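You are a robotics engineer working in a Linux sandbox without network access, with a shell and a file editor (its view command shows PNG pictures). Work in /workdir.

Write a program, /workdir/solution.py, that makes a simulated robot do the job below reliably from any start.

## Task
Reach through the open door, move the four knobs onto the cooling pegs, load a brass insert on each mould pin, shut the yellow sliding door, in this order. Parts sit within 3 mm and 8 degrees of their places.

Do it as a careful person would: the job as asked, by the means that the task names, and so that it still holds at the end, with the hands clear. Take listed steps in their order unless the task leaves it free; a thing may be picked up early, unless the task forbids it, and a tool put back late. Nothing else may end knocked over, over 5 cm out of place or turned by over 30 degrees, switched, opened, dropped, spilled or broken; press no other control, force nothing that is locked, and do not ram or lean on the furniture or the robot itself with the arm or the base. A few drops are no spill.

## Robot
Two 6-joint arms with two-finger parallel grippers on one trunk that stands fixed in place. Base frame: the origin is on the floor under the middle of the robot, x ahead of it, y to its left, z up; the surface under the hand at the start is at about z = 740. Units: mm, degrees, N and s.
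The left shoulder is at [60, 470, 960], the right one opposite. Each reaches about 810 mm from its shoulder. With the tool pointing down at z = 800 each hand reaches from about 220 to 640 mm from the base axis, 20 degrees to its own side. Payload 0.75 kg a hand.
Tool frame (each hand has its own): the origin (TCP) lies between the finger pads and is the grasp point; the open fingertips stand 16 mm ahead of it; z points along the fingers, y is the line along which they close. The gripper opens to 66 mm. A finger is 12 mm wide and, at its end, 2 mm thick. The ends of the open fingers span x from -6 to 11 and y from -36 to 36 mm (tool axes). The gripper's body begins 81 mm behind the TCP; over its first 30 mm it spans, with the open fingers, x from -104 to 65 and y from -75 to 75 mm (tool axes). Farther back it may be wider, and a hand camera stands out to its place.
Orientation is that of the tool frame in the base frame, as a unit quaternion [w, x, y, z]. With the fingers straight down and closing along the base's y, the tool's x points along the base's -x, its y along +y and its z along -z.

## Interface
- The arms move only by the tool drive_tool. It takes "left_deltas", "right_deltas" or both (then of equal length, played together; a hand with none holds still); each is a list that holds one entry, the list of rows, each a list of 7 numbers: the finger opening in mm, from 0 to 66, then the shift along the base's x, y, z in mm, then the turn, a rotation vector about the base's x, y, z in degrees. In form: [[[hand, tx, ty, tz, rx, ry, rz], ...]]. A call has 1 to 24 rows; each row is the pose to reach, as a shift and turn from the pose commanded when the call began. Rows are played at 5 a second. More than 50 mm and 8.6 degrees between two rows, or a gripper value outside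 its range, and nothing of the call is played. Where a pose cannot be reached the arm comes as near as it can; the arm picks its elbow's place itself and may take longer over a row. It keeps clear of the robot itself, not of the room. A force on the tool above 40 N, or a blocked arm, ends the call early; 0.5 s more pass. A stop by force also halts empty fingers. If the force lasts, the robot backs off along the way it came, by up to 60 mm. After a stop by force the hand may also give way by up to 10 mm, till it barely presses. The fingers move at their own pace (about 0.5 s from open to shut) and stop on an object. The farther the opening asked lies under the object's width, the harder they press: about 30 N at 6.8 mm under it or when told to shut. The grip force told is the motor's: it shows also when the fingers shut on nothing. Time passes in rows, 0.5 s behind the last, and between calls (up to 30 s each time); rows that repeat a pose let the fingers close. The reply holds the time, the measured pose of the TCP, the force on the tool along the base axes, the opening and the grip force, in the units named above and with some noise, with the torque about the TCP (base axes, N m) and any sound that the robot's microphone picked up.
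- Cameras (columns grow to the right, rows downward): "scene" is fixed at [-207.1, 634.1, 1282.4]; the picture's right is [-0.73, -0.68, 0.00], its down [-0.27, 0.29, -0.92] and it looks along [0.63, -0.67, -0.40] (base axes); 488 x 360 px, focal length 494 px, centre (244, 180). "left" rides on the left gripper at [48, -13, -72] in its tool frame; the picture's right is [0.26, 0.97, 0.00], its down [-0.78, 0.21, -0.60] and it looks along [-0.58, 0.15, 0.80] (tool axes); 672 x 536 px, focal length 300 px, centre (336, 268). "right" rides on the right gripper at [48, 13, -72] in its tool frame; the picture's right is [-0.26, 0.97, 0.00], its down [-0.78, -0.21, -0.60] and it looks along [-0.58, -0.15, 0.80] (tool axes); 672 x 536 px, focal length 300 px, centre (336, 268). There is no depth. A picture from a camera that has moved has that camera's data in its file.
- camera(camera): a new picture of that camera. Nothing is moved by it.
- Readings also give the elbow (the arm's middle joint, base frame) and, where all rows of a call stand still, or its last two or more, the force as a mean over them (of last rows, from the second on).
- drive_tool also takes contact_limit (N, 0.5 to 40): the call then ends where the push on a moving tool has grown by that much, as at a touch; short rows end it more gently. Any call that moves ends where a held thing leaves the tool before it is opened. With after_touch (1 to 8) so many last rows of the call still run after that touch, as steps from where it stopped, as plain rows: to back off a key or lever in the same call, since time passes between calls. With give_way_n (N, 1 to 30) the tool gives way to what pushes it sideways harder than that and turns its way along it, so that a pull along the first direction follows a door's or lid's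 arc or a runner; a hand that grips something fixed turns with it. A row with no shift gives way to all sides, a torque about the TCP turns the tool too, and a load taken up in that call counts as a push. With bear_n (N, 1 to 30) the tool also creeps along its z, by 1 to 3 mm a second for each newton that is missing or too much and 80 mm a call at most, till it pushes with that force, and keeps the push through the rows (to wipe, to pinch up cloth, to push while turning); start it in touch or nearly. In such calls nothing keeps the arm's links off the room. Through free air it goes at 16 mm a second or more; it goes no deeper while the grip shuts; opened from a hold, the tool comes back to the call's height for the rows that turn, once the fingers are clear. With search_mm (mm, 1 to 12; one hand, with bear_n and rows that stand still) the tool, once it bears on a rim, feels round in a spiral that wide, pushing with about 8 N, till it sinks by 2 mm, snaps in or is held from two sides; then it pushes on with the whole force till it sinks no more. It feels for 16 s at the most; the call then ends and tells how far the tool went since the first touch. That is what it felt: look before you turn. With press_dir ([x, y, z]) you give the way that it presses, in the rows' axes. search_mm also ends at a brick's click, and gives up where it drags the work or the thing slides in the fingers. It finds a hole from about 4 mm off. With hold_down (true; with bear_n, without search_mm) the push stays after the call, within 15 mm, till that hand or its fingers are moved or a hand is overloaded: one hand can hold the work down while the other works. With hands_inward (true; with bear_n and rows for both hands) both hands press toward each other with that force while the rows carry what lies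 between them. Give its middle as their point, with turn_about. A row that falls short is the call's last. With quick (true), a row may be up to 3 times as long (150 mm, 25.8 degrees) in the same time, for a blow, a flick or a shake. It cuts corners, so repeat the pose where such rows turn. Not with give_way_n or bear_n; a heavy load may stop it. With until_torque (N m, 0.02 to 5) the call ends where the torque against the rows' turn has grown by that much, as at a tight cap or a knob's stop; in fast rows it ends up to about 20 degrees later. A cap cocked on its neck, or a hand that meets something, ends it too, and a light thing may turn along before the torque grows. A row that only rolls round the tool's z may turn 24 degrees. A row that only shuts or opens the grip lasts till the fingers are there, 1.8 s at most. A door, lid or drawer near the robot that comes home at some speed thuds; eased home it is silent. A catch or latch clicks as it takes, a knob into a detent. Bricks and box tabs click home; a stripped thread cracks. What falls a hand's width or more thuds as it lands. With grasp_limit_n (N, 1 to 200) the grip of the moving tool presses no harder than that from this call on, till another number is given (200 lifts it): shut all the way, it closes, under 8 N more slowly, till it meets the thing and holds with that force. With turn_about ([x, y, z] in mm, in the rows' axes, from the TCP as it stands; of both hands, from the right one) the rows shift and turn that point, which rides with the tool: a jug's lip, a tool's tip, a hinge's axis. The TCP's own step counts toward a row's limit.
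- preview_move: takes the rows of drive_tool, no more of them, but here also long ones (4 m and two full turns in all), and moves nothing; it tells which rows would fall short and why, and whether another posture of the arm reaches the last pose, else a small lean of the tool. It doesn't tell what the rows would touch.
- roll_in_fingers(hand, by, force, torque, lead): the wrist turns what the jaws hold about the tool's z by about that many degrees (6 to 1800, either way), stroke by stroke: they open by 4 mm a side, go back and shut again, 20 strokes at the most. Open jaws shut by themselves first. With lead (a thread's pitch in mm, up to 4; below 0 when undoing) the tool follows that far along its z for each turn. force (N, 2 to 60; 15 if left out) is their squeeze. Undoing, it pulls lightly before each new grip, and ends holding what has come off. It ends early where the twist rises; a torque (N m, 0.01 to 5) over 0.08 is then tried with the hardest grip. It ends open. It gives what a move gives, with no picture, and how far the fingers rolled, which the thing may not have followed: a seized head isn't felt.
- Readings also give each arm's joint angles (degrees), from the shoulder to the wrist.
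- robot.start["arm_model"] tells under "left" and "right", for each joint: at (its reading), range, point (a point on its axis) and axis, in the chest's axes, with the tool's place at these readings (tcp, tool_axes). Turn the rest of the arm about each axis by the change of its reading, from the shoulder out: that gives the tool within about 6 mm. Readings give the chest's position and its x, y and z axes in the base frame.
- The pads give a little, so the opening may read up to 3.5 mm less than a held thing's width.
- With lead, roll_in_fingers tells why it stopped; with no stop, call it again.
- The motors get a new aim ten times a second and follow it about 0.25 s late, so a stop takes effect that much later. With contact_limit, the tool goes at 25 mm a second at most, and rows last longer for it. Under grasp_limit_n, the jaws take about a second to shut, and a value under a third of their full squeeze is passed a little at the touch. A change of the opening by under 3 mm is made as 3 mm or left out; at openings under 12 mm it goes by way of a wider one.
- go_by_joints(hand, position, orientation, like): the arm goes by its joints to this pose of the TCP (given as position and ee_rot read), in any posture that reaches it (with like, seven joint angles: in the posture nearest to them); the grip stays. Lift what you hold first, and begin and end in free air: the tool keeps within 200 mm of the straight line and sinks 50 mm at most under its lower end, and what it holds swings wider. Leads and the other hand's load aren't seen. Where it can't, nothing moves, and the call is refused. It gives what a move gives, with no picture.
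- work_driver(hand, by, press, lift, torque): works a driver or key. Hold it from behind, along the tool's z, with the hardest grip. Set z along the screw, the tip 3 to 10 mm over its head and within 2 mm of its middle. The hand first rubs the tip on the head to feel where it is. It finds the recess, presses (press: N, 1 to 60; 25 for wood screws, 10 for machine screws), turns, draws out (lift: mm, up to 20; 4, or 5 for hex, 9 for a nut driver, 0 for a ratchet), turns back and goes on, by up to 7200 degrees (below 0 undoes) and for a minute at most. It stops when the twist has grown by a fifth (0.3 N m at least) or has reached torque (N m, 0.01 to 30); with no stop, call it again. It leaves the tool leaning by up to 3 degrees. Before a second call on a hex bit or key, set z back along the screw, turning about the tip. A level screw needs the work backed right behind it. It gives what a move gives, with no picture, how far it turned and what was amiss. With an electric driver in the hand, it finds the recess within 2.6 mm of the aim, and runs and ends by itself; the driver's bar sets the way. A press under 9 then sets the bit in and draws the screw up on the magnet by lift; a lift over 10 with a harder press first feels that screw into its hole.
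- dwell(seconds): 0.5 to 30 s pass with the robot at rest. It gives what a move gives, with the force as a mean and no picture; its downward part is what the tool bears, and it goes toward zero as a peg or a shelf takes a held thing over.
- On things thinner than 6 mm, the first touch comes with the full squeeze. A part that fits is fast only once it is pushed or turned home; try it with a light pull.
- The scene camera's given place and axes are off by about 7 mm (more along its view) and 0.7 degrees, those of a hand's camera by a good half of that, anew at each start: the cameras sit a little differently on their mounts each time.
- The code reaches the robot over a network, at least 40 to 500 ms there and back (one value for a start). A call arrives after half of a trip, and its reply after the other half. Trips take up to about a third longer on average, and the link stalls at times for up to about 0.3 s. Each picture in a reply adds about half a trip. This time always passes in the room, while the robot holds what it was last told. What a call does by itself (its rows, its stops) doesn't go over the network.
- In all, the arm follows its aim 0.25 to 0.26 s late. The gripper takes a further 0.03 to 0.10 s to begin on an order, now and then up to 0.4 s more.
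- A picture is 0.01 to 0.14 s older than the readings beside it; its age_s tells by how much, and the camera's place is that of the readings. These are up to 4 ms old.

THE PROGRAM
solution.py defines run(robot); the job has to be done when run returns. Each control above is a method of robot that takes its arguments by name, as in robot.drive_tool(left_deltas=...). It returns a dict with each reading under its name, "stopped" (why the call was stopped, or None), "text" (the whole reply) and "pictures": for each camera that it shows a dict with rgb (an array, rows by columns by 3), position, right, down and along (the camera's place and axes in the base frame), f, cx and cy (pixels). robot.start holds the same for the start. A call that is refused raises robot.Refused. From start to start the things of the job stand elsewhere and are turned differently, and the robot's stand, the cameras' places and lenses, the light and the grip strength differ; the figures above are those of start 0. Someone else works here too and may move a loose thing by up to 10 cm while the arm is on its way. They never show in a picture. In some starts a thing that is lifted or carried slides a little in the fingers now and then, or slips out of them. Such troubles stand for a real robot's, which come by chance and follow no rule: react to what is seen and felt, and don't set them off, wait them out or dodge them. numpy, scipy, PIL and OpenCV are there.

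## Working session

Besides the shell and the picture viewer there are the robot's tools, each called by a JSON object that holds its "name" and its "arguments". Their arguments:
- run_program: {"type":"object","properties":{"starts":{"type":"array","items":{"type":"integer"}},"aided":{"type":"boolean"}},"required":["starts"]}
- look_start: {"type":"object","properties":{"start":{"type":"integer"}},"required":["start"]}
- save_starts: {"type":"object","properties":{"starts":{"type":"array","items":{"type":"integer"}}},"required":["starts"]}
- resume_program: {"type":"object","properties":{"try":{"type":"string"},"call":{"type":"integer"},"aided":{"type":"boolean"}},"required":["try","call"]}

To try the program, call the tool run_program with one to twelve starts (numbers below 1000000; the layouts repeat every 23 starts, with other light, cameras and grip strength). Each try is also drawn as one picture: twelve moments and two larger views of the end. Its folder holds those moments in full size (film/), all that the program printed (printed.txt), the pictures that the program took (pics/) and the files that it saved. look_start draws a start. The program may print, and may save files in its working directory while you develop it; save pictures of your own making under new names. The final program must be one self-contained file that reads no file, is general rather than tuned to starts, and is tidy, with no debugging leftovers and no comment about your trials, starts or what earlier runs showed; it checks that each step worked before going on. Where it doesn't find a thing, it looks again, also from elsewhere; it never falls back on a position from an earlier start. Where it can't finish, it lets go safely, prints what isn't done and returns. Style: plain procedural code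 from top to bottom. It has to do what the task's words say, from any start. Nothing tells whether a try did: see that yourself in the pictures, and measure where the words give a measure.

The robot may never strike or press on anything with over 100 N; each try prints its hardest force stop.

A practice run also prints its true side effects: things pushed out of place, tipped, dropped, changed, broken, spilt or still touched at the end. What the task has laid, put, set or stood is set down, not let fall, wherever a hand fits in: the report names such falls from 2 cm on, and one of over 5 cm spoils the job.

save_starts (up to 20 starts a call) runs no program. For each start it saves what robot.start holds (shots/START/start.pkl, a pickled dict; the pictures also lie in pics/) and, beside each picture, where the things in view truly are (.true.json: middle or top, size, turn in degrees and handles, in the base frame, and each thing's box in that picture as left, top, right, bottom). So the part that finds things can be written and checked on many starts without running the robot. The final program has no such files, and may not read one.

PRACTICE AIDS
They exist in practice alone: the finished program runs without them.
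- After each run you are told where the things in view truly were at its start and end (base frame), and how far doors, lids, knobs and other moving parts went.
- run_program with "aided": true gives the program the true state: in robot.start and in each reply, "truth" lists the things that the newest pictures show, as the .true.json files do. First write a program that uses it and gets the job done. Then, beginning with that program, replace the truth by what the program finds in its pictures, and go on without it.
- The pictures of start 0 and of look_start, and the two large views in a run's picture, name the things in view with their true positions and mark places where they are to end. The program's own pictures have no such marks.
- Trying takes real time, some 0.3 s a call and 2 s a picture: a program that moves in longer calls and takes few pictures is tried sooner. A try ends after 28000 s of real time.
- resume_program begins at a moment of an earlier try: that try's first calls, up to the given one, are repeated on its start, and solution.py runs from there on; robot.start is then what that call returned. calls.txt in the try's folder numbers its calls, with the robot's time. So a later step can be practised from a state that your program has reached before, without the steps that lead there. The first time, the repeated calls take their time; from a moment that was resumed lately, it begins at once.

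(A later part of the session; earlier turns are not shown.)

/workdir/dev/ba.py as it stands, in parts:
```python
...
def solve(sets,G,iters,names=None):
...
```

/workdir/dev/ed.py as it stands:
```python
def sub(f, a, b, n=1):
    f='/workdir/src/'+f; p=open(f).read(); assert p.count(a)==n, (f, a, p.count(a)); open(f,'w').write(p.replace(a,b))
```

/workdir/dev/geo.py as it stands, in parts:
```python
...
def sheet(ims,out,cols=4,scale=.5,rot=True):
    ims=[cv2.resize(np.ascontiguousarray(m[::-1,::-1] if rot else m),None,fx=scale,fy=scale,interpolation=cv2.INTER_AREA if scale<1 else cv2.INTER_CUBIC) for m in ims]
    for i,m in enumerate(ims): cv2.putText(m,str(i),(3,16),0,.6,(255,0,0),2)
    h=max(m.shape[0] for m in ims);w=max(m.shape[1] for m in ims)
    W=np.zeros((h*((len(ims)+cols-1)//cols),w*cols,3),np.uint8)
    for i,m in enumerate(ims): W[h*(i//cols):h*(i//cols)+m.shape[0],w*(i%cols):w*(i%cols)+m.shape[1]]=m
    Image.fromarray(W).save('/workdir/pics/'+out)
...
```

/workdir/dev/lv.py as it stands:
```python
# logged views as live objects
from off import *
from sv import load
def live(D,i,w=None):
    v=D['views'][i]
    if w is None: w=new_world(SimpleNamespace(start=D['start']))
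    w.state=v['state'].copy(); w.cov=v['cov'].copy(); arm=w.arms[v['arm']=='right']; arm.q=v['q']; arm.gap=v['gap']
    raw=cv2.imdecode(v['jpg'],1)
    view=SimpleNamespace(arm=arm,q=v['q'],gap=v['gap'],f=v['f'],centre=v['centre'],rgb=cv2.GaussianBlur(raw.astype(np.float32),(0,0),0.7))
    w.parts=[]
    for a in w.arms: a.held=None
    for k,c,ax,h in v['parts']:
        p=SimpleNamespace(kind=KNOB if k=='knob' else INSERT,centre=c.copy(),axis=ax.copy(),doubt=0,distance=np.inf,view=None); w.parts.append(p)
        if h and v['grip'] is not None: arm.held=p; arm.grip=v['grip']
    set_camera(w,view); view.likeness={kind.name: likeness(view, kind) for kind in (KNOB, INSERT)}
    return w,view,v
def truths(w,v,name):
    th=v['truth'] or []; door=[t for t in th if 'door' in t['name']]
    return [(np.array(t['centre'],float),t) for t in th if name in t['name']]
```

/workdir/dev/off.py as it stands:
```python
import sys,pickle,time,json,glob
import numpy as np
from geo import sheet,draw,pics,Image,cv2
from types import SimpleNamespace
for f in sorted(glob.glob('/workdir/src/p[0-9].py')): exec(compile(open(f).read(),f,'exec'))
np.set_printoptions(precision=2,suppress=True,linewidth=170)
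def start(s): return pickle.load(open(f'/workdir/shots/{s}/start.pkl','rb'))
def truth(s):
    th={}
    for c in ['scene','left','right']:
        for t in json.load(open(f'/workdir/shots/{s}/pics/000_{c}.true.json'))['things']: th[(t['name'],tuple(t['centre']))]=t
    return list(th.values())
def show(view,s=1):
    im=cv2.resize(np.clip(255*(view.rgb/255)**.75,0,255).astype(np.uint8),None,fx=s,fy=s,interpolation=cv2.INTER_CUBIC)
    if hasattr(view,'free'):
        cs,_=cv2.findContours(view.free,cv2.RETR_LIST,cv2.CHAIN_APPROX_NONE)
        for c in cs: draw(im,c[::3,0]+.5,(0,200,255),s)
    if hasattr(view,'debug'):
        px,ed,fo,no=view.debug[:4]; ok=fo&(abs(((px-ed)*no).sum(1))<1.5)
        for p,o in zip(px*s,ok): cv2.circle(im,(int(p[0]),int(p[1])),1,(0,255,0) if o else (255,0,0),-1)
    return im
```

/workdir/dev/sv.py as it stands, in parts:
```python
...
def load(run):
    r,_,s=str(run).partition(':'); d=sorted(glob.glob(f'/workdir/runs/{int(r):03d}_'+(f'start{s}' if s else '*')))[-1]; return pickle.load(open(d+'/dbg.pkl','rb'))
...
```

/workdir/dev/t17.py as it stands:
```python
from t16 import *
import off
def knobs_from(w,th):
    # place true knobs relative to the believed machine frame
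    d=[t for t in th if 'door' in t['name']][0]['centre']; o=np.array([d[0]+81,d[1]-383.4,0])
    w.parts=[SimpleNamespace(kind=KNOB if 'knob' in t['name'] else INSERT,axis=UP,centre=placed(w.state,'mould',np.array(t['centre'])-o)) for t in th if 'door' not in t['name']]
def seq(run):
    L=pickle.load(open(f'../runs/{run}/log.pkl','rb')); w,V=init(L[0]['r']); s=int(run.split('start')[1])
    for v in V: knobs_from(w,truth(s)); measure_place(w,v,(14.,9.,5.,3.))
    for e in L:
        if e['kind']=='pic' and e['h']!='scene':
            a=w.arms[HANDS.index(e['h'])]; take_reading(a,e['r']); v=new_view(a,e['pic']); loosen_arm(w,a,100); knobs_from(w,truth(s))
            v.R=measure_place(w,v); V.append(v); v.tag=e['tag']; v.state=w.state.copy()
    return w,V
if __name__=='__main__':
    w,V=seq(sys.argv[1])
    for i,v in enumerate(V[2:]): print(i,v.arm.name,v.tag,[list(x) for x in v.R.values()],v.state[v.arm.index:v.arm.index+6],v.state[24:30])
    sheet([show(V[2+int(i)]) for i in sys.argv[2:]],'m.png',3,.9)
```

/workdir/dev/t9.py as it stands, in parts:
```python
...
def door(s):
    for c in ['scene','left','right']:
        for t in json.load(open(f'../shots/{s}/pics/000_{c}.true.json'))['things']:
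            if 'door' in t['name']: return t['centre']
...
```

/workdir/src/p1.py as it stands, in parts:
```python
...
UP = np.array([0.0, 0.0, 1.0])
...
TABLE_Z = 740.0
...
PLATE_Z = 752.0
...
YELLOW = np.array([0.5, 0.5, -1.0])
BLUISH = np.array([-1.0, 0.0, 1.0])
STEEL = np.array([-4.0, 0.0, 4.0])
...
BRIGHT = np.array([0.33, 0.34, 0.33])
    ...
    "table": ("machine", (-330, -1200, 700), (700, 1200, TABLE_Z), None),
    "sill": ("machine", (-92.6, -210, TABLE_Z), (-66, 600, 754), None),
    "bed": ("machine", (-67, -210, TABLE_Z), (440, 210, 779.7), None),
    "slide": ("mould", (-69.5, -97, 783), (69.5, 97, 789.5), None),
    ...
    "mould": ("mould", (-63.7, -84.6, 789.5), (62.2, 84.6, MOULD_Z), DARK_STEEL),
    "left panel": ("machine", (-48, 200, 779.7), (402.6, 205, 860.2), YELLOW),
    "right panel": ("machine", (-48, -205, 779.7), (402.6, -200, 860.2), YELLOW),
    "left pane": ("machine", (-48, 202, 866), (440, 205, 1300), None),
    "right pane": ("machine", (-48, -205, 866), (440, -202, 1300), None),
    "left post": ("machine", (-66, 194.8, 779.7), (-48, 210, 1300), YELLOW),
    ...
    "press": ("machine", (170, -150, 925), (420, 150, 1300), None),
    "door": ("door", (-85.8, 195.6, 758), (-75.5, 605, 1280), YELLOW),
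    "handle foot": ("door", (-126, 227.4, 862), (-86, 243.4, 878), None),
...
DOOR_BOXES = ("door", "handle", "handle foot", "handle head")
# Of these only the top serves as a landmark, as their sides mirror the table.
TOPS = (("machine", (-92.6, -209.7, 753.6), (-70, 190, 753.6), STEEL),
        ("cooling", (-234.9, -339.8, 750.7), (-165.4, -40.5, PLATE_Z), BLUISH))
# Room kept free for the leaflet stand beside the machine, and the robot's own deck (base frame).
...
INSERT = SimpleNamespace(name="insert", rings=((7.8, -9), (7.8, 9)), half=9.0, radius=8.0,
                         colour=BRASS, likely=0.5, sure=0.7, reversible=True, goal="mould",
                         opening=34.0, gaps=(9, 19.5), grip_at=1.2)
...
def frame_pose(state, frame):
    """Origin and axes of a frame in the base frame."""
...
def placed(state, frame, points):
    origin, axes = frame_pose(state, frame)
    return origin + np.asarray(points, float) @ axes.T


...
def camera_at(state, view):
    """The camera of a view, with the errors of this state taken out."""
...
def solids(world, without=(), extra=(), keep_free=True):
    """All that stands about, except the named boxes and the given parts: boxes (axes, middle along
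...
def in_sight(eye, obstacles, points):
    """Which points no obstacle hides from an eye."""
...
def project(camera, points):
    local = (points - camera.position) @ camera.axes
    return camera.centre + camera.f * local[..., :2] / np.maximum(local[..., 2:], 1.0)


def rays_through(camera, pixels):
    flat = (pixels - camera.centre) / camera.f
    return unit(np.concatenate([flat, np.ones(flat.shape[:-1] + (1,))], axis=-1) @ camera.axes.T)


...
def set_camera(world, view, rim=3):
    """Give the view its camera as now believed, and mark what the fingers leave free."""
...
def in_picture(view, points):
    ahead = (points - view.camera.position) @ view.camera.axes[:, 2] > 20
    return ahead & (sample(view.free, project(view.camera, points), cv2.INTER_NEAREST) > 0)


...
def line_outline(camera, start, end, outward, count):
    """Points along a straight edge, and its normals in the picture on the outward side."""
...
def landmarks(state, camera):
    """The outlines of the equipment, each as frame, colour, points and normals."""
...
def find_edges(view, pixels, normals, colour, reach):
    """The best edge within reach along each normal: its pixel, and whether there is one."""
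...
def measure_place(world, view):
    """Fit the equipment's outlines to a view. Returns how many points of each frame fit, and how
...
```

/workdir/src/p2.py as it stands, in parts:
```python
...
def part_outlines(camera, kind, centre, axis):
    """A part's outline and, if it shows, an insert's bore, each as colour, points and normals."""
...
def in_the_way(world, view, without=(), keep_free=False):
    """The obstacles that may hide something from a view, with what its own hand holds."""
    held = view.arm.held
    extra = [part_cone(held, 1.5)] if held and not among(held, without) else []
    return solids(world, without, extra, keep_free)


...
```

View /workdir/pics/sv.png

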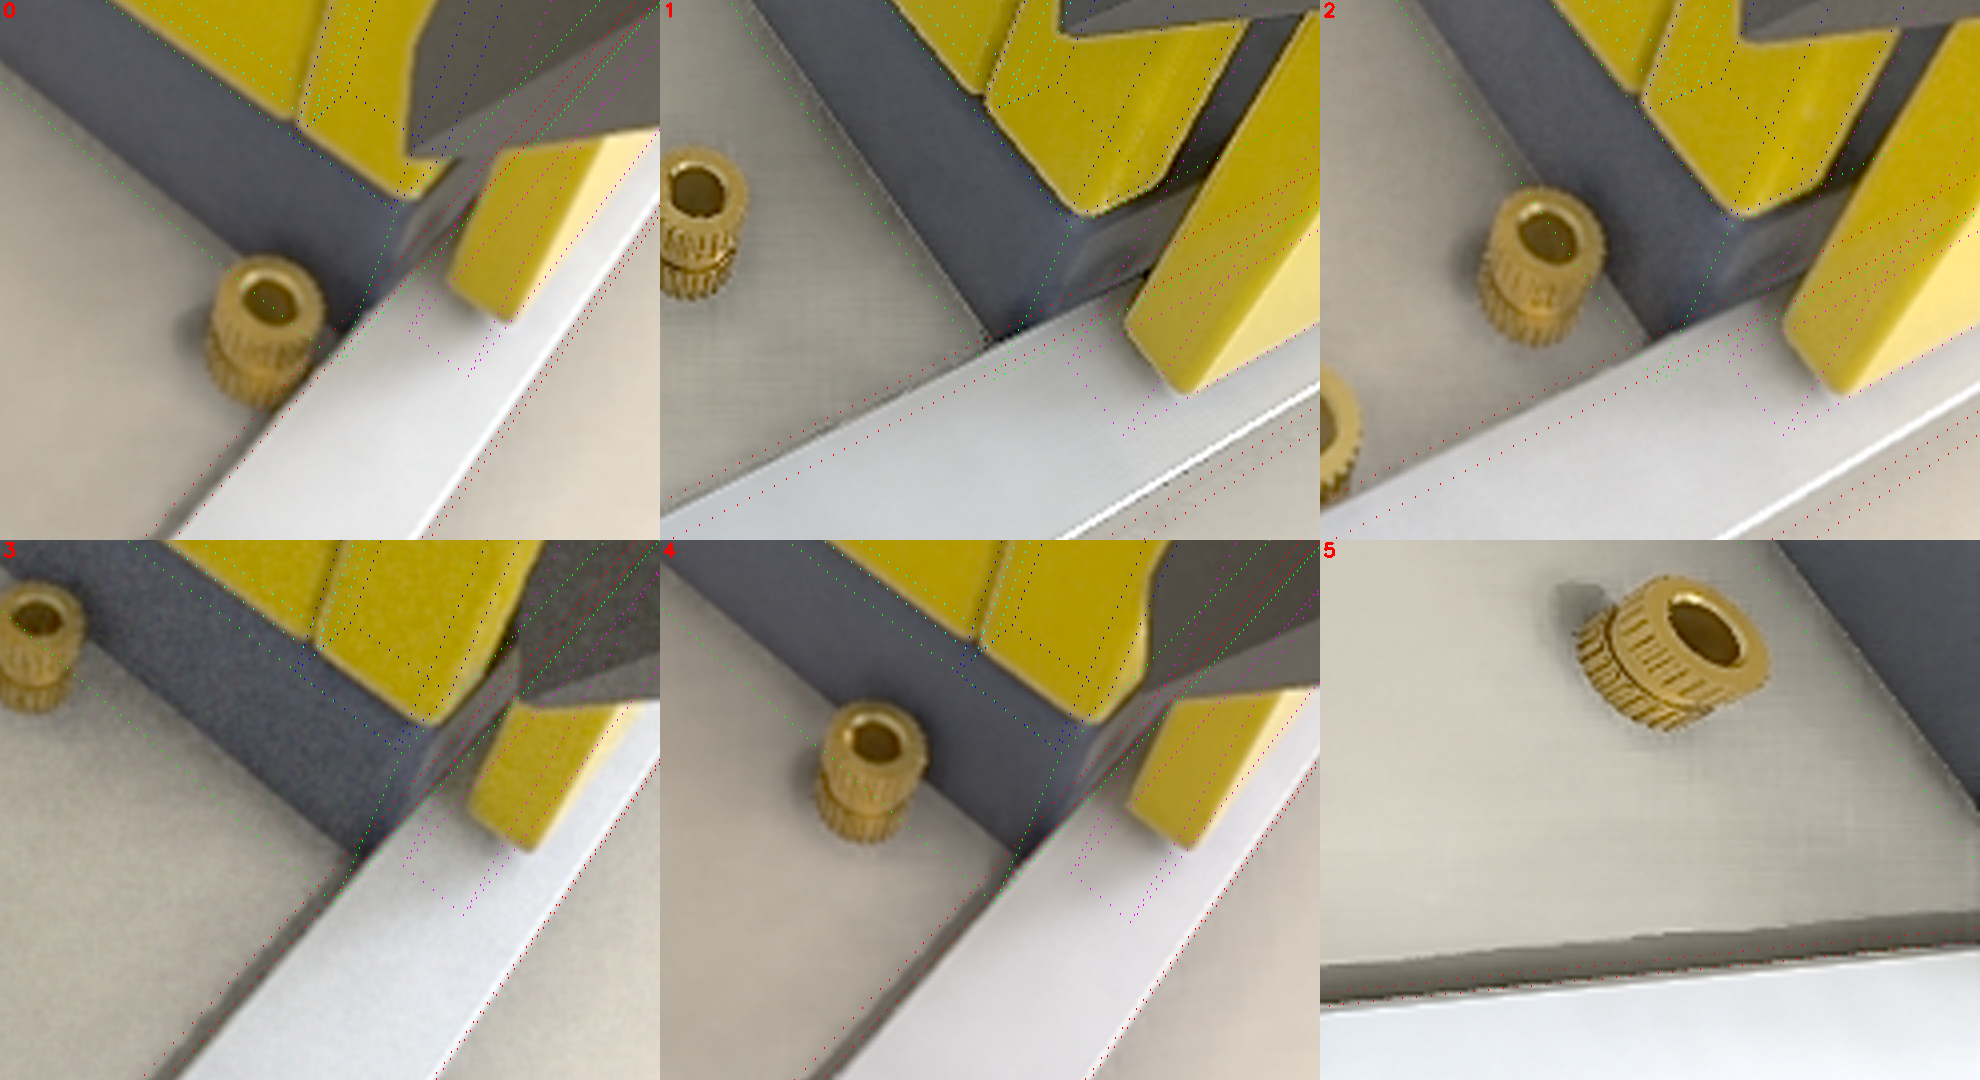

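```bash
cd /workdir/dev; cat ba.py | head -90
```

```text
from t17 import *
import off
G0=dict(disc=22.,px=42.,py=43.5,cx=-191.,cy=-191.,cs=70.5,ch=12.,rx=-192.,ry=170.,rs=51.,rh=10.,tr=2.6,
 mx0=-62.5,mx1=62.5,my=84.5,mz=792.,pyi=201.,pzt=857.5,pzb=777.,pxe=380.,qx0=-66.5,qx1=-47.,qy0=195.5,qy1=210.5,
 dx0=-85.,dx1=-73.,dy0=197.,dz0=758.,hx=-124.,hy=237.,hr=6.,c0=-233.,c1=-165.,c2=-340.,c3=-42.,r0=-224.,r1=-175.,r2=61.,r3=279.,sx=-91.5,sy=-210.,sz=754.,cz=752.,rz=752.)
def apply(g):
    g=SimpleNamespace(**g); off.DISC_RADIUS=g.disc; off.PIN_TOP_RADIUS=g.tr; B=off.BOXES
    off.PINS.update(mould=[(x,y,835.) for x in (g.px,-g.px) for y in (g.py,-g.py)],cooling=[(g.cx,g.cy+g.cs*k,752.) for k in (1.5,.5,-.5,-1.5)],rack=[(g.rx,g.ry+g.rs*k,752.) for k in (1.5,.5,-.5,-1.5)])
    off.PIN_HEIGHT.update(cooling=g.ch,rack=g.rh)
    def S(n,lo,hi): B[n]=(B[n][0],lo,hi,B[n][3])
    S('mould',(g.mx0,-g.my,g.mz),(g.mx1,g.my,835.))
    S('left panel',(g.qx1,g.pyi,g.pzb),(g.pxe,g.pyi+5,g.pzt)); S('right panel',(g.qx1,-g.pyi-5,g.pzb),(g.pxe,-g.pyi,g.pzt))
    S('left post',(g.qx0,g.qy0,g.pzb),(g.qx1,g.qy1,1300)); S('right post',(g.qx0,-g.qy1,g.pzb),(g.qx1,-g.qy0,1300))
    S('door',(g.dx0,g.dy0,g.dz0),(g.dx1,605,1280)); S('handle',(g.hx-g.hr,g.hy-g.hr,866),(g.hx+g.hr,g.hy+g.hr,994))
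    S('cooling',(g.c0,g.c2,740),(g.c1,g.c3,g.cz)); S('rack',(g.r0,g.r2,740),(g.r1,g.r3,g.rz))
    off.SILL_EDGE=('machine',(g.sx,g.sy,g.sz),(-40,190,g.sz),STEEL)
def solve(sets,G,iters,names=None):
  names=names or list(G)
  for reach in iters:
    apply(G); blocks=[]
    for si,(w,V) in enumerate(sets):
      for v in V:
        st=w.state.copy(); ix=np.arange(v.arm.index,v.arm.index+12)
        if not hasattr(v,'e'): v.e=np.zeros(6)
        st[ix[:6]]+=v.e; keep=w.state; w.state=st; w.parts=v.parts(w); set_camera(w,v); ob=solids(w,keep_free=False); w.state=keep
        if getattr(v,'held',None): ob[1].append(v.held)
        marks=landmarks(st,v.camera); P,N=(np.concatenate([m[k] for m in marks]) for k in (2,3)); ow=np.concatenate([np.full(len(m[2]),k) for k,m in enumerate(marks)])
        sh=in_picture(v,P); sh[sh]=in_sight(v,ob,P[sh]); E=project(v.camera,P); F=np.zeros(len(P),bool)
        for k in np.unique(ow[sh]):
            o=sh&(ow==k); E[o],F[o]=find_edges(v,E[o],N[o],marks[k][1],reach)
        v.debug=(project(v.camera,P)[sh],E[sh],F[sh],N[sh])
        if F.sum()<20: continue
        def r(c,P): return ((project(c,P)-E)*N).sum(1)[F]
        r0=r(v.camera,P); Js=[]
        for i in list(ix)+[24,25,26]:
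            s2=st.copy(); s2[i]+=1e-3; o0,a0=frame_pose(st,'machine'); o1,a1=frame_pose(s2,'machine')
            Js.append((r(camera_at(s2,v),(P-o0)@a0@a1.T+o1)-r0)/1e-3)
        blocks.append([si,v,st,r0,np.array(Js).T,(E,N,F,len(P)),[]])
    for n in names:
        apply({**G,n:G[n]+1e-4})
        for b in blocks:
            v=b[1]; E,N,F,cnt=b[5]; P=np.concatenate([m[2] for m in landmarks(b[2],v.camera)])
            d=(((project(v.camera,P)-E)*N).sum(1)[F]-b[3])/1e-4 if len(P)==cnt else 0*b[3]
            b[6].append(np.where(abs(d)<30,d,0))
    apply(G); ng=len(names); n=ng+27*len(sets)+6*len(blocks); x=np.zeros(n)
    H0=np.zeros((n,n)); b0=np.zeros(n); H0[range(ng),range(ng)]=[1/(.3 if k in('sz','cz','rz') else 4.)**2 for k in names]; b0[:ng]=np.diag(H0)[:ng]*[G0[k]-G[k] for k in names]
    for si,(w,V) in enumerate(sets):
        I=slice(ng+27*si,ng+27*si+27); Pm=np.linalg.inv(w.cov0[:27,:27]); H0[I,I]=Pm; b0[I]=Pm@(w.state0[:27]-w.state[:27])
    for bi,b in enumerate(blocks):
        I=np.arange(6)+ng+27*len(sets)+6*bi; p=1/np.array([.05,.1,.1,.12,.12,.12])**2; H0[I,I]=p; b0[I]=-p*b[1].e
        o=ng+27*b[0]; a=b[1].arm.index; b.append(np.r_[:ng,o+a:o+a+12,o+24:o+27,I]); b.append(np.hstack([np.array(b[6]).T,b[4],b[4][:,:6]]))
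    for k in range(8):
        H=H0.copy(); bb=b0.copy(); R=[]
        for b in blocks:
            ix,J=b[7:9]; rr=b[3]+J@x[ix]; wt=1/(1+(rr/(reach/3))**2)**2/1.5**2; R.append(rr); H[np.ix_(ix,ix)]+=(J.T*wt)@J; bb[ix]-=(J.T*wt)@b[3]
        x=np.linalg.solve(H,bb)
    sd=np.sqrt(np.diag(np.linalg.inv(H)))
    for i,k in enumerate(names): G[k]+=x[i]
    for si,(w,V) in enumerate(sets): w.state=w.state.copy(); w.state[:27]+=x[ng+27*si:ng+27*si+27]
    for b in blocks: b[1].e=b[1].e+x[b[7][-6:]]
    R=np.concatenate(R); print(reach,len(R),np.median(abs(R)).round(3),(abs(R)<1).mean().round(2),' '.join(f'{k}={G[k]:.1f}({sd[i]:.1f})' for i,k in enumerate(names)),flush=True)
  return G
def prep(w,V,s,th=None):
    w0=new_world(w.robot); w0.state[24:26]=475,0
    d=[t for t in truth(s) if 'door' in t['name']][0]['centre']; w0.state[24:26]=d[0]+81,d[1]-383.4; w0.cov[24,24]=w0.cov[25,25]=1.5**2; w0.cov[26,26]=.05**2
    for a in w.arms: measure_mount(w0,new_view(a,w.robot.start['pictures'][a.name])) if False else None
    for a in w.arms: I=slice(a.index+6,a.index+12); w0.state[I]=w.mount[I]; w0.cov[I,I]=np.diag([1.,1,1,.2,.2,.2])**2
    w.state0,w.cov0=w0.state,w0.cov; w.state[27:]=0
    def parts(w): knobs_from(w,truth(s)); return w.parts
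    for v in V: v.parts=parts
    return w,V
if __name__=='__main__':
    apply(G0); sets=[]
    for run in ['006_start6','006_start1','008_start6']:
        w,V=seq(run); s=int(run.split('start')[1]); w.mount=init(w.robot.start)[0].state
        if run[:3]=='008': V=[v for v in V if v.arm.name=='right']+[v for v in V if v.arm.name=='left'][:-5]
        sets.append(prep(w,V,s))
    for s in [0,2,7,8,9,10,11,12,13,14]:
        w,V=init(start(s)); w.mount=w.state.copy()
        for v in V: knobs_from(w,truth(s)); measure_place(w,v,(14.,9.,5.,3.))
        sets.append(prep(w,V,s))
    G=solve(sets,dict(G0),[9,7,5,4,3,3,3]); pickle.dump(G,open('G.pkl','wb'))
    for w,V in sets: print(w.state[:6],w.state[12:18],w.state[24:27]-w.state0[24:27],np.std([v.e for v in V],0))
    V=sets[0][1]; sheet([show(V[2+i]) for i in (0,2,4,5,6,8,10,20,22)],'m.png',3,.9)
```

```bash
cd /workdir/dev; cat > t41.py <<'E'
from lv import *
import off
G=dict(qx1=-48.,qy1=209.,qx0=-66.,qz0=779.7,py0=200.,pz1=860.2,py1=205.,pz0=779.7,px1=402.6,by=209.,sx1=-67.,sx0=-92.6,sz=753.6,dy1=595.5,dx1=-75.5,dx0=-85.8,dz0=758.)
SD=dict(qx1=.5,qx0=.5,py0=.5,pz1=.5,sx0=.3,sz=.3,dx0=.3,dz0=.5,qz0=1,pz0=1)
G0=dict(G); X,Y,Z=np.eye(3)
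def edges(g,st,cam):
    g=SimpleNamespace(**g); eye=(cam.position-frame_pose(st,'machine')[0])@frame_pose(st,'machine')[1]
    L=[('machine',YELLOW,(g.qx1,g.qy1 if eye[0]<g.qx1 else 194.8,870),(g.qx1,g.qy1 if eye[0]<g.qx1 else 194.8,1050),X,20),
       ('machine',YELLOW,(g.qx0+3,g.qy1,g.qz0),(g.qx1-3,g.qy1,g.qz0),-Z,5),
       ('machine',YELLOW,(-30,g.py0,g.pz1),(395,g.py0,g.pz1),Z,40),
       ('machine',YELLOW,(-40,g.py1,g.pz0),(395,g.py1,g.pz0),-Z,40),
       ('machine',YELLOW,(g.px1,g.py1,790),(g.px1,g.py1,850),X,6),
       ('machine',-BRIGHT,(-45,g.by,740),(395,g.by,740),Y,40),
       ('machine',STEEL,(g.sx1,215,g.sz),(g.sx1,590,g.sz),X,50),
       ('machine',STEEL,(g.sx0,0,g.sz),(g.sx0,590,g.sz),-X,70),
       ('door',YELLOW,(g.dx1,g.dy1,762),(g.dx1,g.dy1,785),X,6),
       ('door',YELLOW,(g.dx1-2,g.dy1,g.dz0),(g.dx0+2,g.dy1,g.dz0),-Z,4),
       ('door',YELLOW,(g.dx0,400,g.dz0),(g.dx0,g.dy1-3,g.dz0),-Z,20)]
    if eye[0]>g.dx0-10: L=L[:-1]
    return [(c,*line_outline(cam,placed(st,f,a),placed(st,f,b),o,n)) for f,c,a,b,o,n in L]
TR={5:[(-57,223.4)],7:[(-32,246.4)],10:[(-49.4,221.8),(-59,267.4)],17:[(-3,223.4)],21:[(-40,220.4)]}
sets=[]
for s,ids in ((5,(19,20,21)),(7,(20,21,22)),(10,(20,21,22)),(17,(24,25,26)),(21,(18,19,20))):
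    D=load(f'19:{s}'); prev=D['views'][ids[0]-1]; V=[live(D,i) for i in ids]
    th=[t for v in D['views'] for t in v['truth'] or []]; door=[t for t in th if 'door' in t['name']][0]['centre']
    ins={tuple(np.array(t['centre'])-[door[0]+81,door[1]-383.4,0]) for t in th if 'insert' in t['name']}
    ins=[p for p in ins if p[0]>-66 and p[1]>200]; print(s,ins)
    sets.append(dict(x0=prev['state'].copy(),C=prev['cov'].copy(),x=prev['state'].copy(),V=V,e=np.zeros((3,6)),ins=ins))
def marks(g,S,k,x=None,e=None):
    st=(S['x'] if x is None else x).copy(); st[:6]+=S['e'][k] if e is None else e; w,view,v=S['V'][k]; cam=camera_at(st,view)
    M=edges(g,st,cam)+[m[1:] for m in landmarks(st,cam) if m[0]=='rack']
    return st,cam,M
names=list(G); ng=len(names)
for reach in (12,10,8,6,4,3,3,3):
    n=ng+57*len(sets); H=np.zeros((n,n)); b=np.zeros(n); blocks=[]
    for i,k in enumerate(names): p=1/SD.get(k,4.)**2; H[i,i]=p; b[i]=p*(G0[k]-G[k])
    for si,S in enumerate(sets):
        o=ng+57*si; P=np.linalg.inv(S['C']); H[o:o+39,o:o+39]=P; b[o:o+39]=P@(S['x0']-S['x'])
        for k,(w,view,v) in enumerate(S['V']):
            I=np.arange(6)+o+39+6*k; p=1/np.array([.06,.12,.12,.15,.15,.15])**2; H[I,I]=p; b[I]=-p*S['e'][k]
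            st,cam,M=marks(G,S,k); w.state=st; set_camera(w,view)
            ins=[o_ for p in S['ins'] for o_ in part_outlines(cam,INSERT,placed(st,'machine',p),UP)] 
            ins=[m for m in ins if in_picture(view,m[1]).any()]
            loc=[(m[1]-frame_pose(st,'machine')[0])@frame_pose(st,'machine')[1] for m in ins]
            M2=M+ins; Pn=np.concatenate([m[1] for m in M2]); N=np.concatenate([m[2] for m in M2])
            E,F=(np.concatenate(c) for c in zip(*(find_edges(view,project(cam,m[1]),m[2],m[0],reach) for m in M2)))
            F&=in_picture(view,Pn); F[F]=in_sight(cam.position,solids(w,('sill','bed','left post','left panel','left pane','door','table',*w.parts),keep_free=False),Pn[F])
            def r(g,x=None,e=None):
                st,cam,M=marks(g,S,k,x,e); P=np.concatenate([m[1] for m in M]+[placed(st,'machine',l) for l in loc])
                return ((project(cam,P)-E)*N).sum(1)[F] if len(P)==len(E) else r0
            r0=r(G); J=[(r({**G,m:G[m]+1e-3})-r0)/1e-3 for m in names]+[(r(G,S['x']+1e-3*d)-r0)/1e-3 for d in np.eye(39)]; J=np.array(J+J[ng:ng+6]).T
            blocks.append((np.r_[:ng,o:o+39,I],J,r0)); view.debug=(project(cam,Pn)[F],E[F],F[F],N[F])
    x=np.zeros(n)
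    for it in range(6):
        HH,bb,R=H.copy(),b.copy(),[]
        for ix,J,r0 in blocks:
            rr=r0+J@x[ix]; wt=1/(1+(rr/(reach/2.5))**2)**2/2.**2; HH[np.ix_(ix,ix)]+=(J.T*wt)@J; bb[ix]-=(J.T*wt)@r0; R.append(rr)
        x=np.linalg.solve(HH,bb)
    sd=np.sqrt(np.diag(np.linalg.inv(HH)))
    for i,k in enumerate(names): G[k]+=x[i]
    for si,S in enumerate(sets): o=ng+57*si; S['x']=S['x']+x[o:o+39]; S['e']=S['e']+x[o+39:o+57].reshape(3,6)
    R=np.concatenate(R); print(reach,len(R),np.median(abs(R)).round(2),(abs(R)<1).mean().round(2),' '.join(f'{k}={G[k]:.1f}({sd[i]:.1f})' for i,k in enumerate(names)),flush=True)
for S in sets: print((S['x']-S['x0'])[[0,1,2,3,4,5,24,25,26]],S['e'].round(2).tolist())
sheet([show(sets[a]['V'][b][1]) for a,b in ((0,0),(1,0),(1,1),(3,0),(4,0),(2,1))],'sv.png',3,1)
E
python3 t41.py
```

```text
5 [(np.float64(-57.0), np.float64(223.39999999999998), np.float64(749.0))]
7 [(np.float64(-32.0), np.float64(246.39999999999998), np.float64(749.0))]
10 [(np.float64(-50.0), np.float64(222.39999999999998), np.float64(749.0)), (np.float64(-59.0), np.float64(267.4), np.float64(749.0))]
17 [(np.float64(-3.0), np.float64(223.39999999999998), np.float64(749.0))]
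21 [(np.float64(-40.0), np.float64(220.39999999999998), np.float64(749.0))]
12 2737 0.29 0.84 qx1=-47.3(0.3) qy1=209.2(0.6) qx0=-66.0(0.5) qz0=779.2(0.7) py0=199.9(0.5) pz1=860.4(0.3) py1=209.8(0.5) pz0=779.1(0.6) px1=404.2(1.9) by=208.1(0.2) sx1=-68.8(0.1) sx0=-92.6(0.1) sz=753.9(0.3) dy1=595.0(0.5) dx1=-75.7(0.3) dx0=-86.5(0.2) dz0=757.6(0.5)
10 2776 0.26 0.9 qx1=-47.2(0.3) qy1=209.1(0.6) qx0=-66.0(0.5) qz0=779.1(0.6) py0=199.9(0.5) pz1=860.5(0.3) py1=209.8(0.5) pz0=779.1(0.5) px1=404.5(1.9) by=208.0(0.2) sx1=-69.0(0.1) sx0=-92.6(0.1) sz=753.9(0.3) dy1=595.0(0.5) dx1=-75.7(0.3) dx0=-86.5(0.2) dz0=757.7(0.5)
8 2775 0.25 0.91 qx1=-47.3(0.3) qy1=209.2(0.6) qx0=-66.0(0.5) qz0=779.1(0.7) py0=199.9(0.5) pz1=860.4(0.3) py1=209.8(0.5) pz0=779.1(0.5) px1=404.5(1.9) by=208.0(0.2) sx1=-69.0(0.1) sx0=-92.6(0.1) sz=753.9(0.3) dy1=595.0(0.5) dx1=-75.7(0.3) dx0=-86.5(0.2) dz0=757.7(0.5)
6 2754 0.23 0.91 qx1=-47.4(0.3) qy1=209.3(0.6) qx0=-66.0(0.5) qz0=779.2(0.7) py0=200.0(0.5) pz1=860.3(0.3) py1=209.7(0.5) pz0=779.1(0.5) px1=404.4(1.9) by=208.0(0.2) sx1=-69.0(0.1) sx0=-92.5(0.1) sz=753.9(0.3) dy1=595.1(0.5) dx1=-75.6(0.3) dx0=-86.4(0.2) dz0=757.7(0.5)
4 2717 0.22 0.92 qx1=-47.5(0.3) qy1=209.6(0.6) qx0=-66.0(0.5) qz0=779.4(0.7) py0=200.1(0.5) pz1=860.1(0.3) py1=209.7(0.5) pz0=778.9(0.5) px1=404.0(1.9) by=208.0(0.2) sx1=-69.0(0.1) sx0=-92.4(0.1) sz=753.8(0.3) dy1=595.2(0.5) dx1=-75.4(0.3) dx0=-86.3(0.2) dz0=757.7(0.5)
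3 2671 0.2 0.94 qx1=-47.6(0.3) qy1=209.8(0.6) qx0=-66.0(0.5) qz0=779.5(0.7) py0=200.2(0.5) pz1=859.9(0.3) py1=209.8(0.5) pz0=778.8(0.5) px1=403.8(1.9) by=208.0(0.2) sx1=-68.9(0.1) sx0=-92.3(0.1) sz=753.8(0.3) dy1=595.2(0.5) dx1=-75.3(0.3) dx0=-86.2(0.2) dz0=757.7(0.5)
3 2657 0.2 0.94 qx1=-47.6(0.3) qy1=209.8(0.6) qx0=-66.0(0.5) qz0=779.5(0.7) py0=200.2(0.5) pz1=859.9(0.3) py1=209.7(0.5) pz0=778.8(0.5) px1=403.8(1.9) by=208.0(0.2) sx1=-68.9(0.1) sx0=-92.3(0.1) sz=753.8(0.3) dy1=595.2(0.5) dx1=-75.3(0.3) dx0=-86.2(0.2) dz0=757.7(0.5)
3 2658 0.19 0.95 qx1=-47.6(0.3) qy1=209.8(0.6) qx0=-66.0(0.5) qz0=779.5(0.7) py0=200.2(0.5) pz1=859.9(0.3) py1=209.7(0.5) pz0=778.8(0.5) px1=403.8(1.9) by=208.0(0.2) sx1=-68.9(0.1) sx0=-92.3(0.1) sz=753.8(0.3) dy1=595.2(0.5) dx1=-75.3(0.3) dx0=-86.2(0.2) dz0=757.7(0.5)
[ 0.  -0.   0.1 -0.2 -0.7 -0.1 -0.   0.1  0. ] [[-0.02, 0.02, 0.01, -0.07, -0.06, 0.0], [-0.0, 0.01, -0.04, -0.08, -0.06, -0.05], [0.06, -0.01, -0.04, 0.04, -0.1, -0.11]]
[-0.  -0.2  0.1 -0.1 -0.2  0.   0.1  0.1 -0. ] [[0.0, -0.05, 0.03, 0.01, 0.01, -0.0], [-0.03, 0.02, 0.0, -0.06, -0.01, 0.04], [0.01, -0.04, -0.04, 0.02, -0.05, -0.02]]
[ 0.1 -0.4  0.3  0.1  0.  -0.  -0.7  0.7  0.1] [[-0.04, -0.04, 0.03, -0.11, 0.07, -0.03], [0.04, -0.07, 0.01, 0.12, 0.08, -0.03], [0.03, -0.01, -0.02, 0.05, -0.03, -0.05]]
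[ 0.1 -0.4  0.1 -0.2  0.1  0.3 -0.   0.1  0. ] [[0.01, -0.05, 0.03, -0.02, 0.02, -0.01], [-0.01, 0.03, -0.01, -0.01, -0.0, 0.03], [0.0, -0.01, -0.01, 0.01, -0.01, -0.0]]
[ 0.1 -0.2  0.  -0.4  0.3  0.4 -0.2  0.1  0. ] [[-0.01, -0.06, 0.06, -0.07, 0.06, -0.01], [-0.02, 0.05, -0.04, -0.01, -0.02, 0.05], [0.02, -0.01, -0.02, 0.05, -0.02, -0.02]]
```

View /workdir/pics/sv.png

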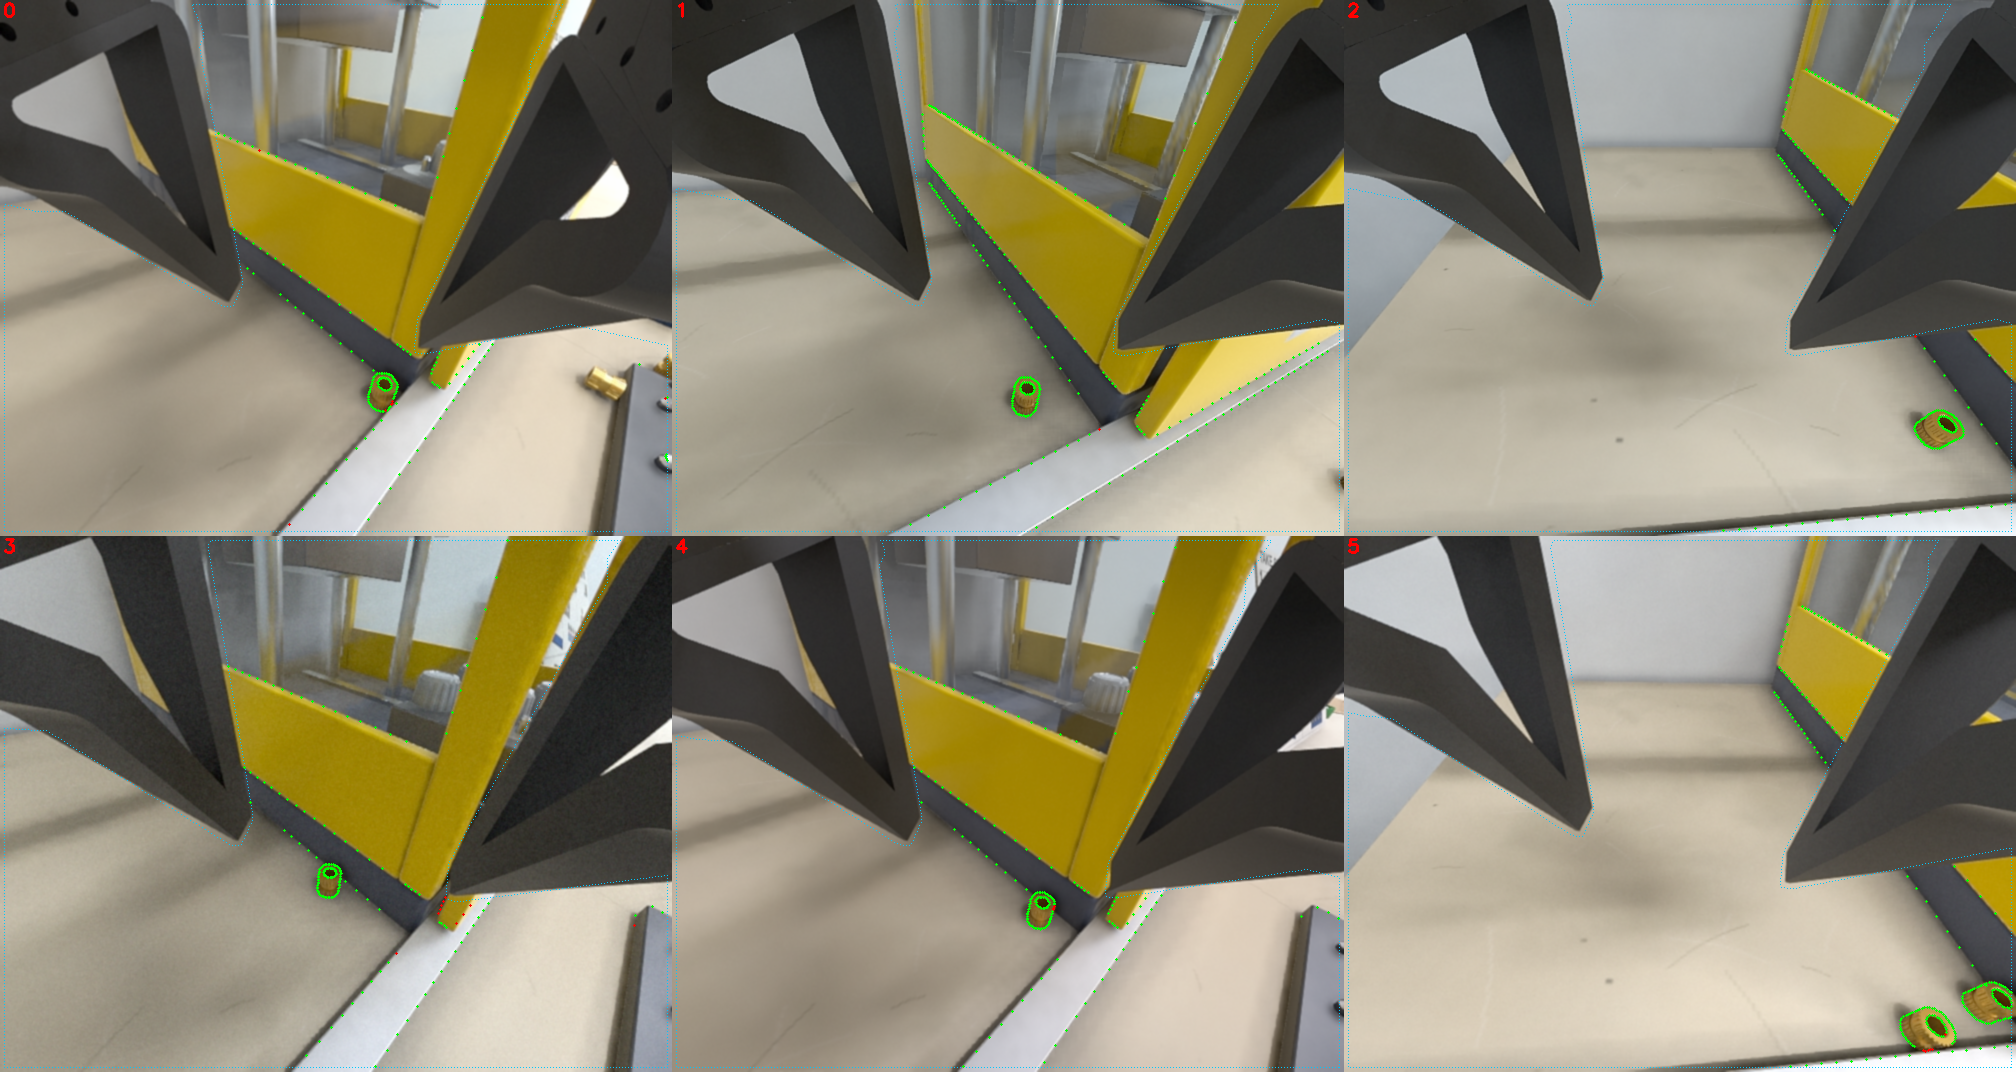

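```bash
cd /workdir/dev; sed 's/py0=.5,pz1=.5,//' t41.py > t42.py; python3 t42.py | sed -n 13p; cat > t43.py <<'E'
from lv import *
# residuals of candidate panel edges from inside views
X,Y,Z=np.eye(3); rows=[]
for run in ('17:2','17:12','17:14','17:20','17:22','17:5'):
    D=load(run)
    for i in range(len(D['views'])):
        w,view,v=live(D,i); cam=view.camera; o,a=frame_pose(w.state,'machine'); eye=(cam.position-o)@a
        ob=in_the_way(w,view,('left panel','right panel','left pane','right pane'))
        for s in (1,-1):
            if s*eye[1]>150: continue
            P,N=line_outline(cam,placed(w.state,'machine',(-40,205*s,860.2)),placed(w.state,'machine',(200,205*s,860.2)),Z,30)
            ok=in_picture(view,P); ok[ok]=in_sight(cam.position,ob,P[ok])
            if ok.sum()<8: continue
            E,F=find_edges(view,project(cam,P),N,YELLOW,8); ok&=F
            if ok.sum()<8: continue
            r=rays_through(cam,E[ok])@a; t=(860-eye[2])/r[:,2]; y=np.median((eye[1]+t*r[:,1])*s)
            rows.append((np.degrees(np.arctan2(eye[2]-860,205-s*eye[1])),y,s))
rows=np.array(rows)
for lo in range(0,70,10):
    for s in (1,-1):
        m=(rows[:,0]>=lo)&(rows[:,0]<lo+10)&(rows[:,2]==s)
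        if m.any(): print(lo,s,m.sum(),np.percentile(rows[m,1],[25,50,75]))
E
python3 t43.py
```

```text
3 2659 0.2 0.94 qx1=-47.6(0.3) qy1=209.9(0.6) qx0=-66.0(0.5) qz0=779.5(0.7) py0=200.6(1.8) pz1=860.0(0.9) py1=209.8(0.5) pz0=778.8(0.6) px1=403.5(2.0) by=208.0(0.2) sx1=-68.9(0.1) sx0=-92.3(0.1) sz=753.8(0.3) dy1=595.3(0.5) dx1=-75.3(0.3) dx0=-86.2(0.2) dz0=757.7(0.5)
0 1 2 [205.1 205.3 205.4]
0 -1 5 [205.2 205.4 210.6]
10 1 68 [205.9 206.3 206.6]
10 -1 19 [206.  206.6 206.8]
20 1 26 [206.6 206.8 207.4]
20 -1 9 [206.6 206.7 206.9]
30 1 10 [206.7 207.  207.3]
30 -1 14 [206.8 207.1 207.3]
40 1 3 [206.  206.4 206.5]
40 -1 3 [206.7 207.8 207.9]
50 1 5 [208.7 208.7 208.7]
50 -1 2 [208.9 208.9 209. ]
60 -1 1 [206.6 206.6 206.6]
```

```bash
cd /workdir/dev; python3 - <<'E'
from ed import sub
sub('p1.py','''    "sill": ("machine", (-92.6, -210, TABLE_Z), (-66, 600, 754), None),
    "bed": ("machine", (-67, -210, TABLE_Z), (440, 210, 779.7), None),''','''    "sill": ("machine", (-92.6, -210, TABLE_Z), (-68.8, 600, 754), None),
    "bed": ("machine", (-68.8, -208, TABLE_Z), (440, 208, 779.7), None),''')
sub('p1.py','''(402.6, 205, 860.2), YELLOW),''','''(402.6, 210, 860), None),''')
sub('p1.py','''(-48, -205, 779.7), (402.6, -200, 860.2), YELLOW),''','''(-48, -210, 779.7), (402.6, -200, 860), None),''')
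sub('p1.py','''(-48, 202, 866), (440, 205, 1300)''','''(-48, 202, 866), (440, 209, 1300)''')
sub('p1.py','''(-48, -205, 866), (440, -202, 1300)''','''(-48, -209, 866), (440, -202, 1300)''')
sub('p1.py','''(-75.5, 605, 1280)''','''(-75.5, 595.3, 1280)''')
sub('p1.py','''# Of these only the top serves as a landmark, as their sides mirror the table.
TOPS = (("machine", (-92.6, -209.7, 753.6), (-70, 190, 753.6), STEEL),
        ("cooling", (-234.9, -339.8, 750.7), (-165.4, -40.5, PLATE_Z), BLUISH))''','''# More landmarks: the tops of the sill and the cooling plate, whose sides mirror the table, the
# panels as far as the panes leave them bare, and the feet of the left panel and of the bed.
FACES = (("machine", (-92.6, -209.7, 753.6), (-69.3, 590, 753.6), STEEL),
         ("cooling", (-234.9, -339.8, 750.7), (-165.4, -40.5, PLATE_Z), BLUISH),
         ("machine", (-48, 200, 779.7), (402.6, 206.7, 860), YELLOW),
         ("machine", (-48, -206.7, 779.7), (402.6, -200, 860), YELLOW),
         ("machine", (-48, 205, 778.8), (402.6, 209.8, 778.8), YELLOW),
         ("machine", (-60, 200, TABLE_Z), (402.6, 208, TABLE_Z), -BRIGHT))''')
sub('p1.py','*TOPS)','*FACES)')
E
cat > t44.py <<'E'
from lv import *
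# refit logged views with the present model; support of the sill's stretch under the open door
acc={}
for run,step in (('17:2',3),('17:12',3),('17:14',3),('17:20',3),('17:22',3)):
    D=load(run)
    for i in range(4,len(D['views']),step):
        w,view,v=live(D,i); w.cov=w.cov+np.diag(np.r_[([.01]*6+[0]*6)*2,[0]*15]); measure_place(w,view)
        px,ed,fo,no,P,ow,M=view.debug; o,a=frame_pose(w.state,'machine'); L=(P-o)@a; r=((ed-px)*no).sum(1); mm=np.linalg.norm(P-view.camera.position,axis=1)/view.f
        shut=w.state[37]<-300
        for name,m in (('sill front open',(abs(L[:,0]+92.6)<.2)&(L[:,1]<190)&~shut),('sill front under',(abs(L[:,0]+92.6)<.2)&((L[:,1]>200)!=shut)),('sill back',(abs(L[:,0]+69.3)<.2)),('panel top',(abs(L[:,2]-860)<.01)&(abs(abs(L[:,1])-206.7)<.1)),('panel foot',(abs(L[:,2]-779.7)<.01)&(abs(abs(L[:,1])-200)<.1)),('outer foot',abs(L[:,2]-778.8)<.01),('bed foot',(abs(L[:,2]-740)<.01)&(L[:,0]>-61)),('door rear',(abs(L[:,1]-595.3-w.state[37])<1.5)&(L[:,2]>757))):
            acc.setdefault(name,[]).extend(np.where(fo,r*mm,np.nan)[m])
for k,r in acc.items():
    r=np.array(r); print(k,len(r),'found %.2f'%np.isfinite(r).mean(),np.nanpercentile(r,[10,25,50,75,90]) if np.isfinite(r).any() else '')
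E
python3 t44.py
```

```text
sill front open 2273 found 0.97 [-0.6 -0.3 -0.   0.1  0.4]
sill front under 850 found 0.66 [-0.2  0.1  0.3  0.7  1.7]
sill back 2501 found 0.11 [-1.6 -0.8 -0.1  0.9  2.5]
panel top 2425 found 0.79 [-0.3  0.   0.2  0.5  1.1]
panel foot 3380 found 0.87 [-0.3 -0.   0.1  0.4  0.8]
outer foot 116 found 0.92 [0.6 0.7 1.2 1.4 1.9]
bed foot 0 found nan 
door rear 97 found 0.97 [-0.   0.1  0.2  0.4  0.5]/workdir/dev/t44.py:13: RuntimeWarning: Mean of empty slice.
  r=np.array(r); print(k,len(r),'found %.2f'%np.isfinite(r).mean(),np.nanpercentile(r,[10,25,50,75,90]) if np.isfinite(r).any() else '')
numpy/_core/_methods.py:144: RuntimeWarning: invalid value encountered in scalar divide
  ret = ret.dtype.type(ret / rcount)
```

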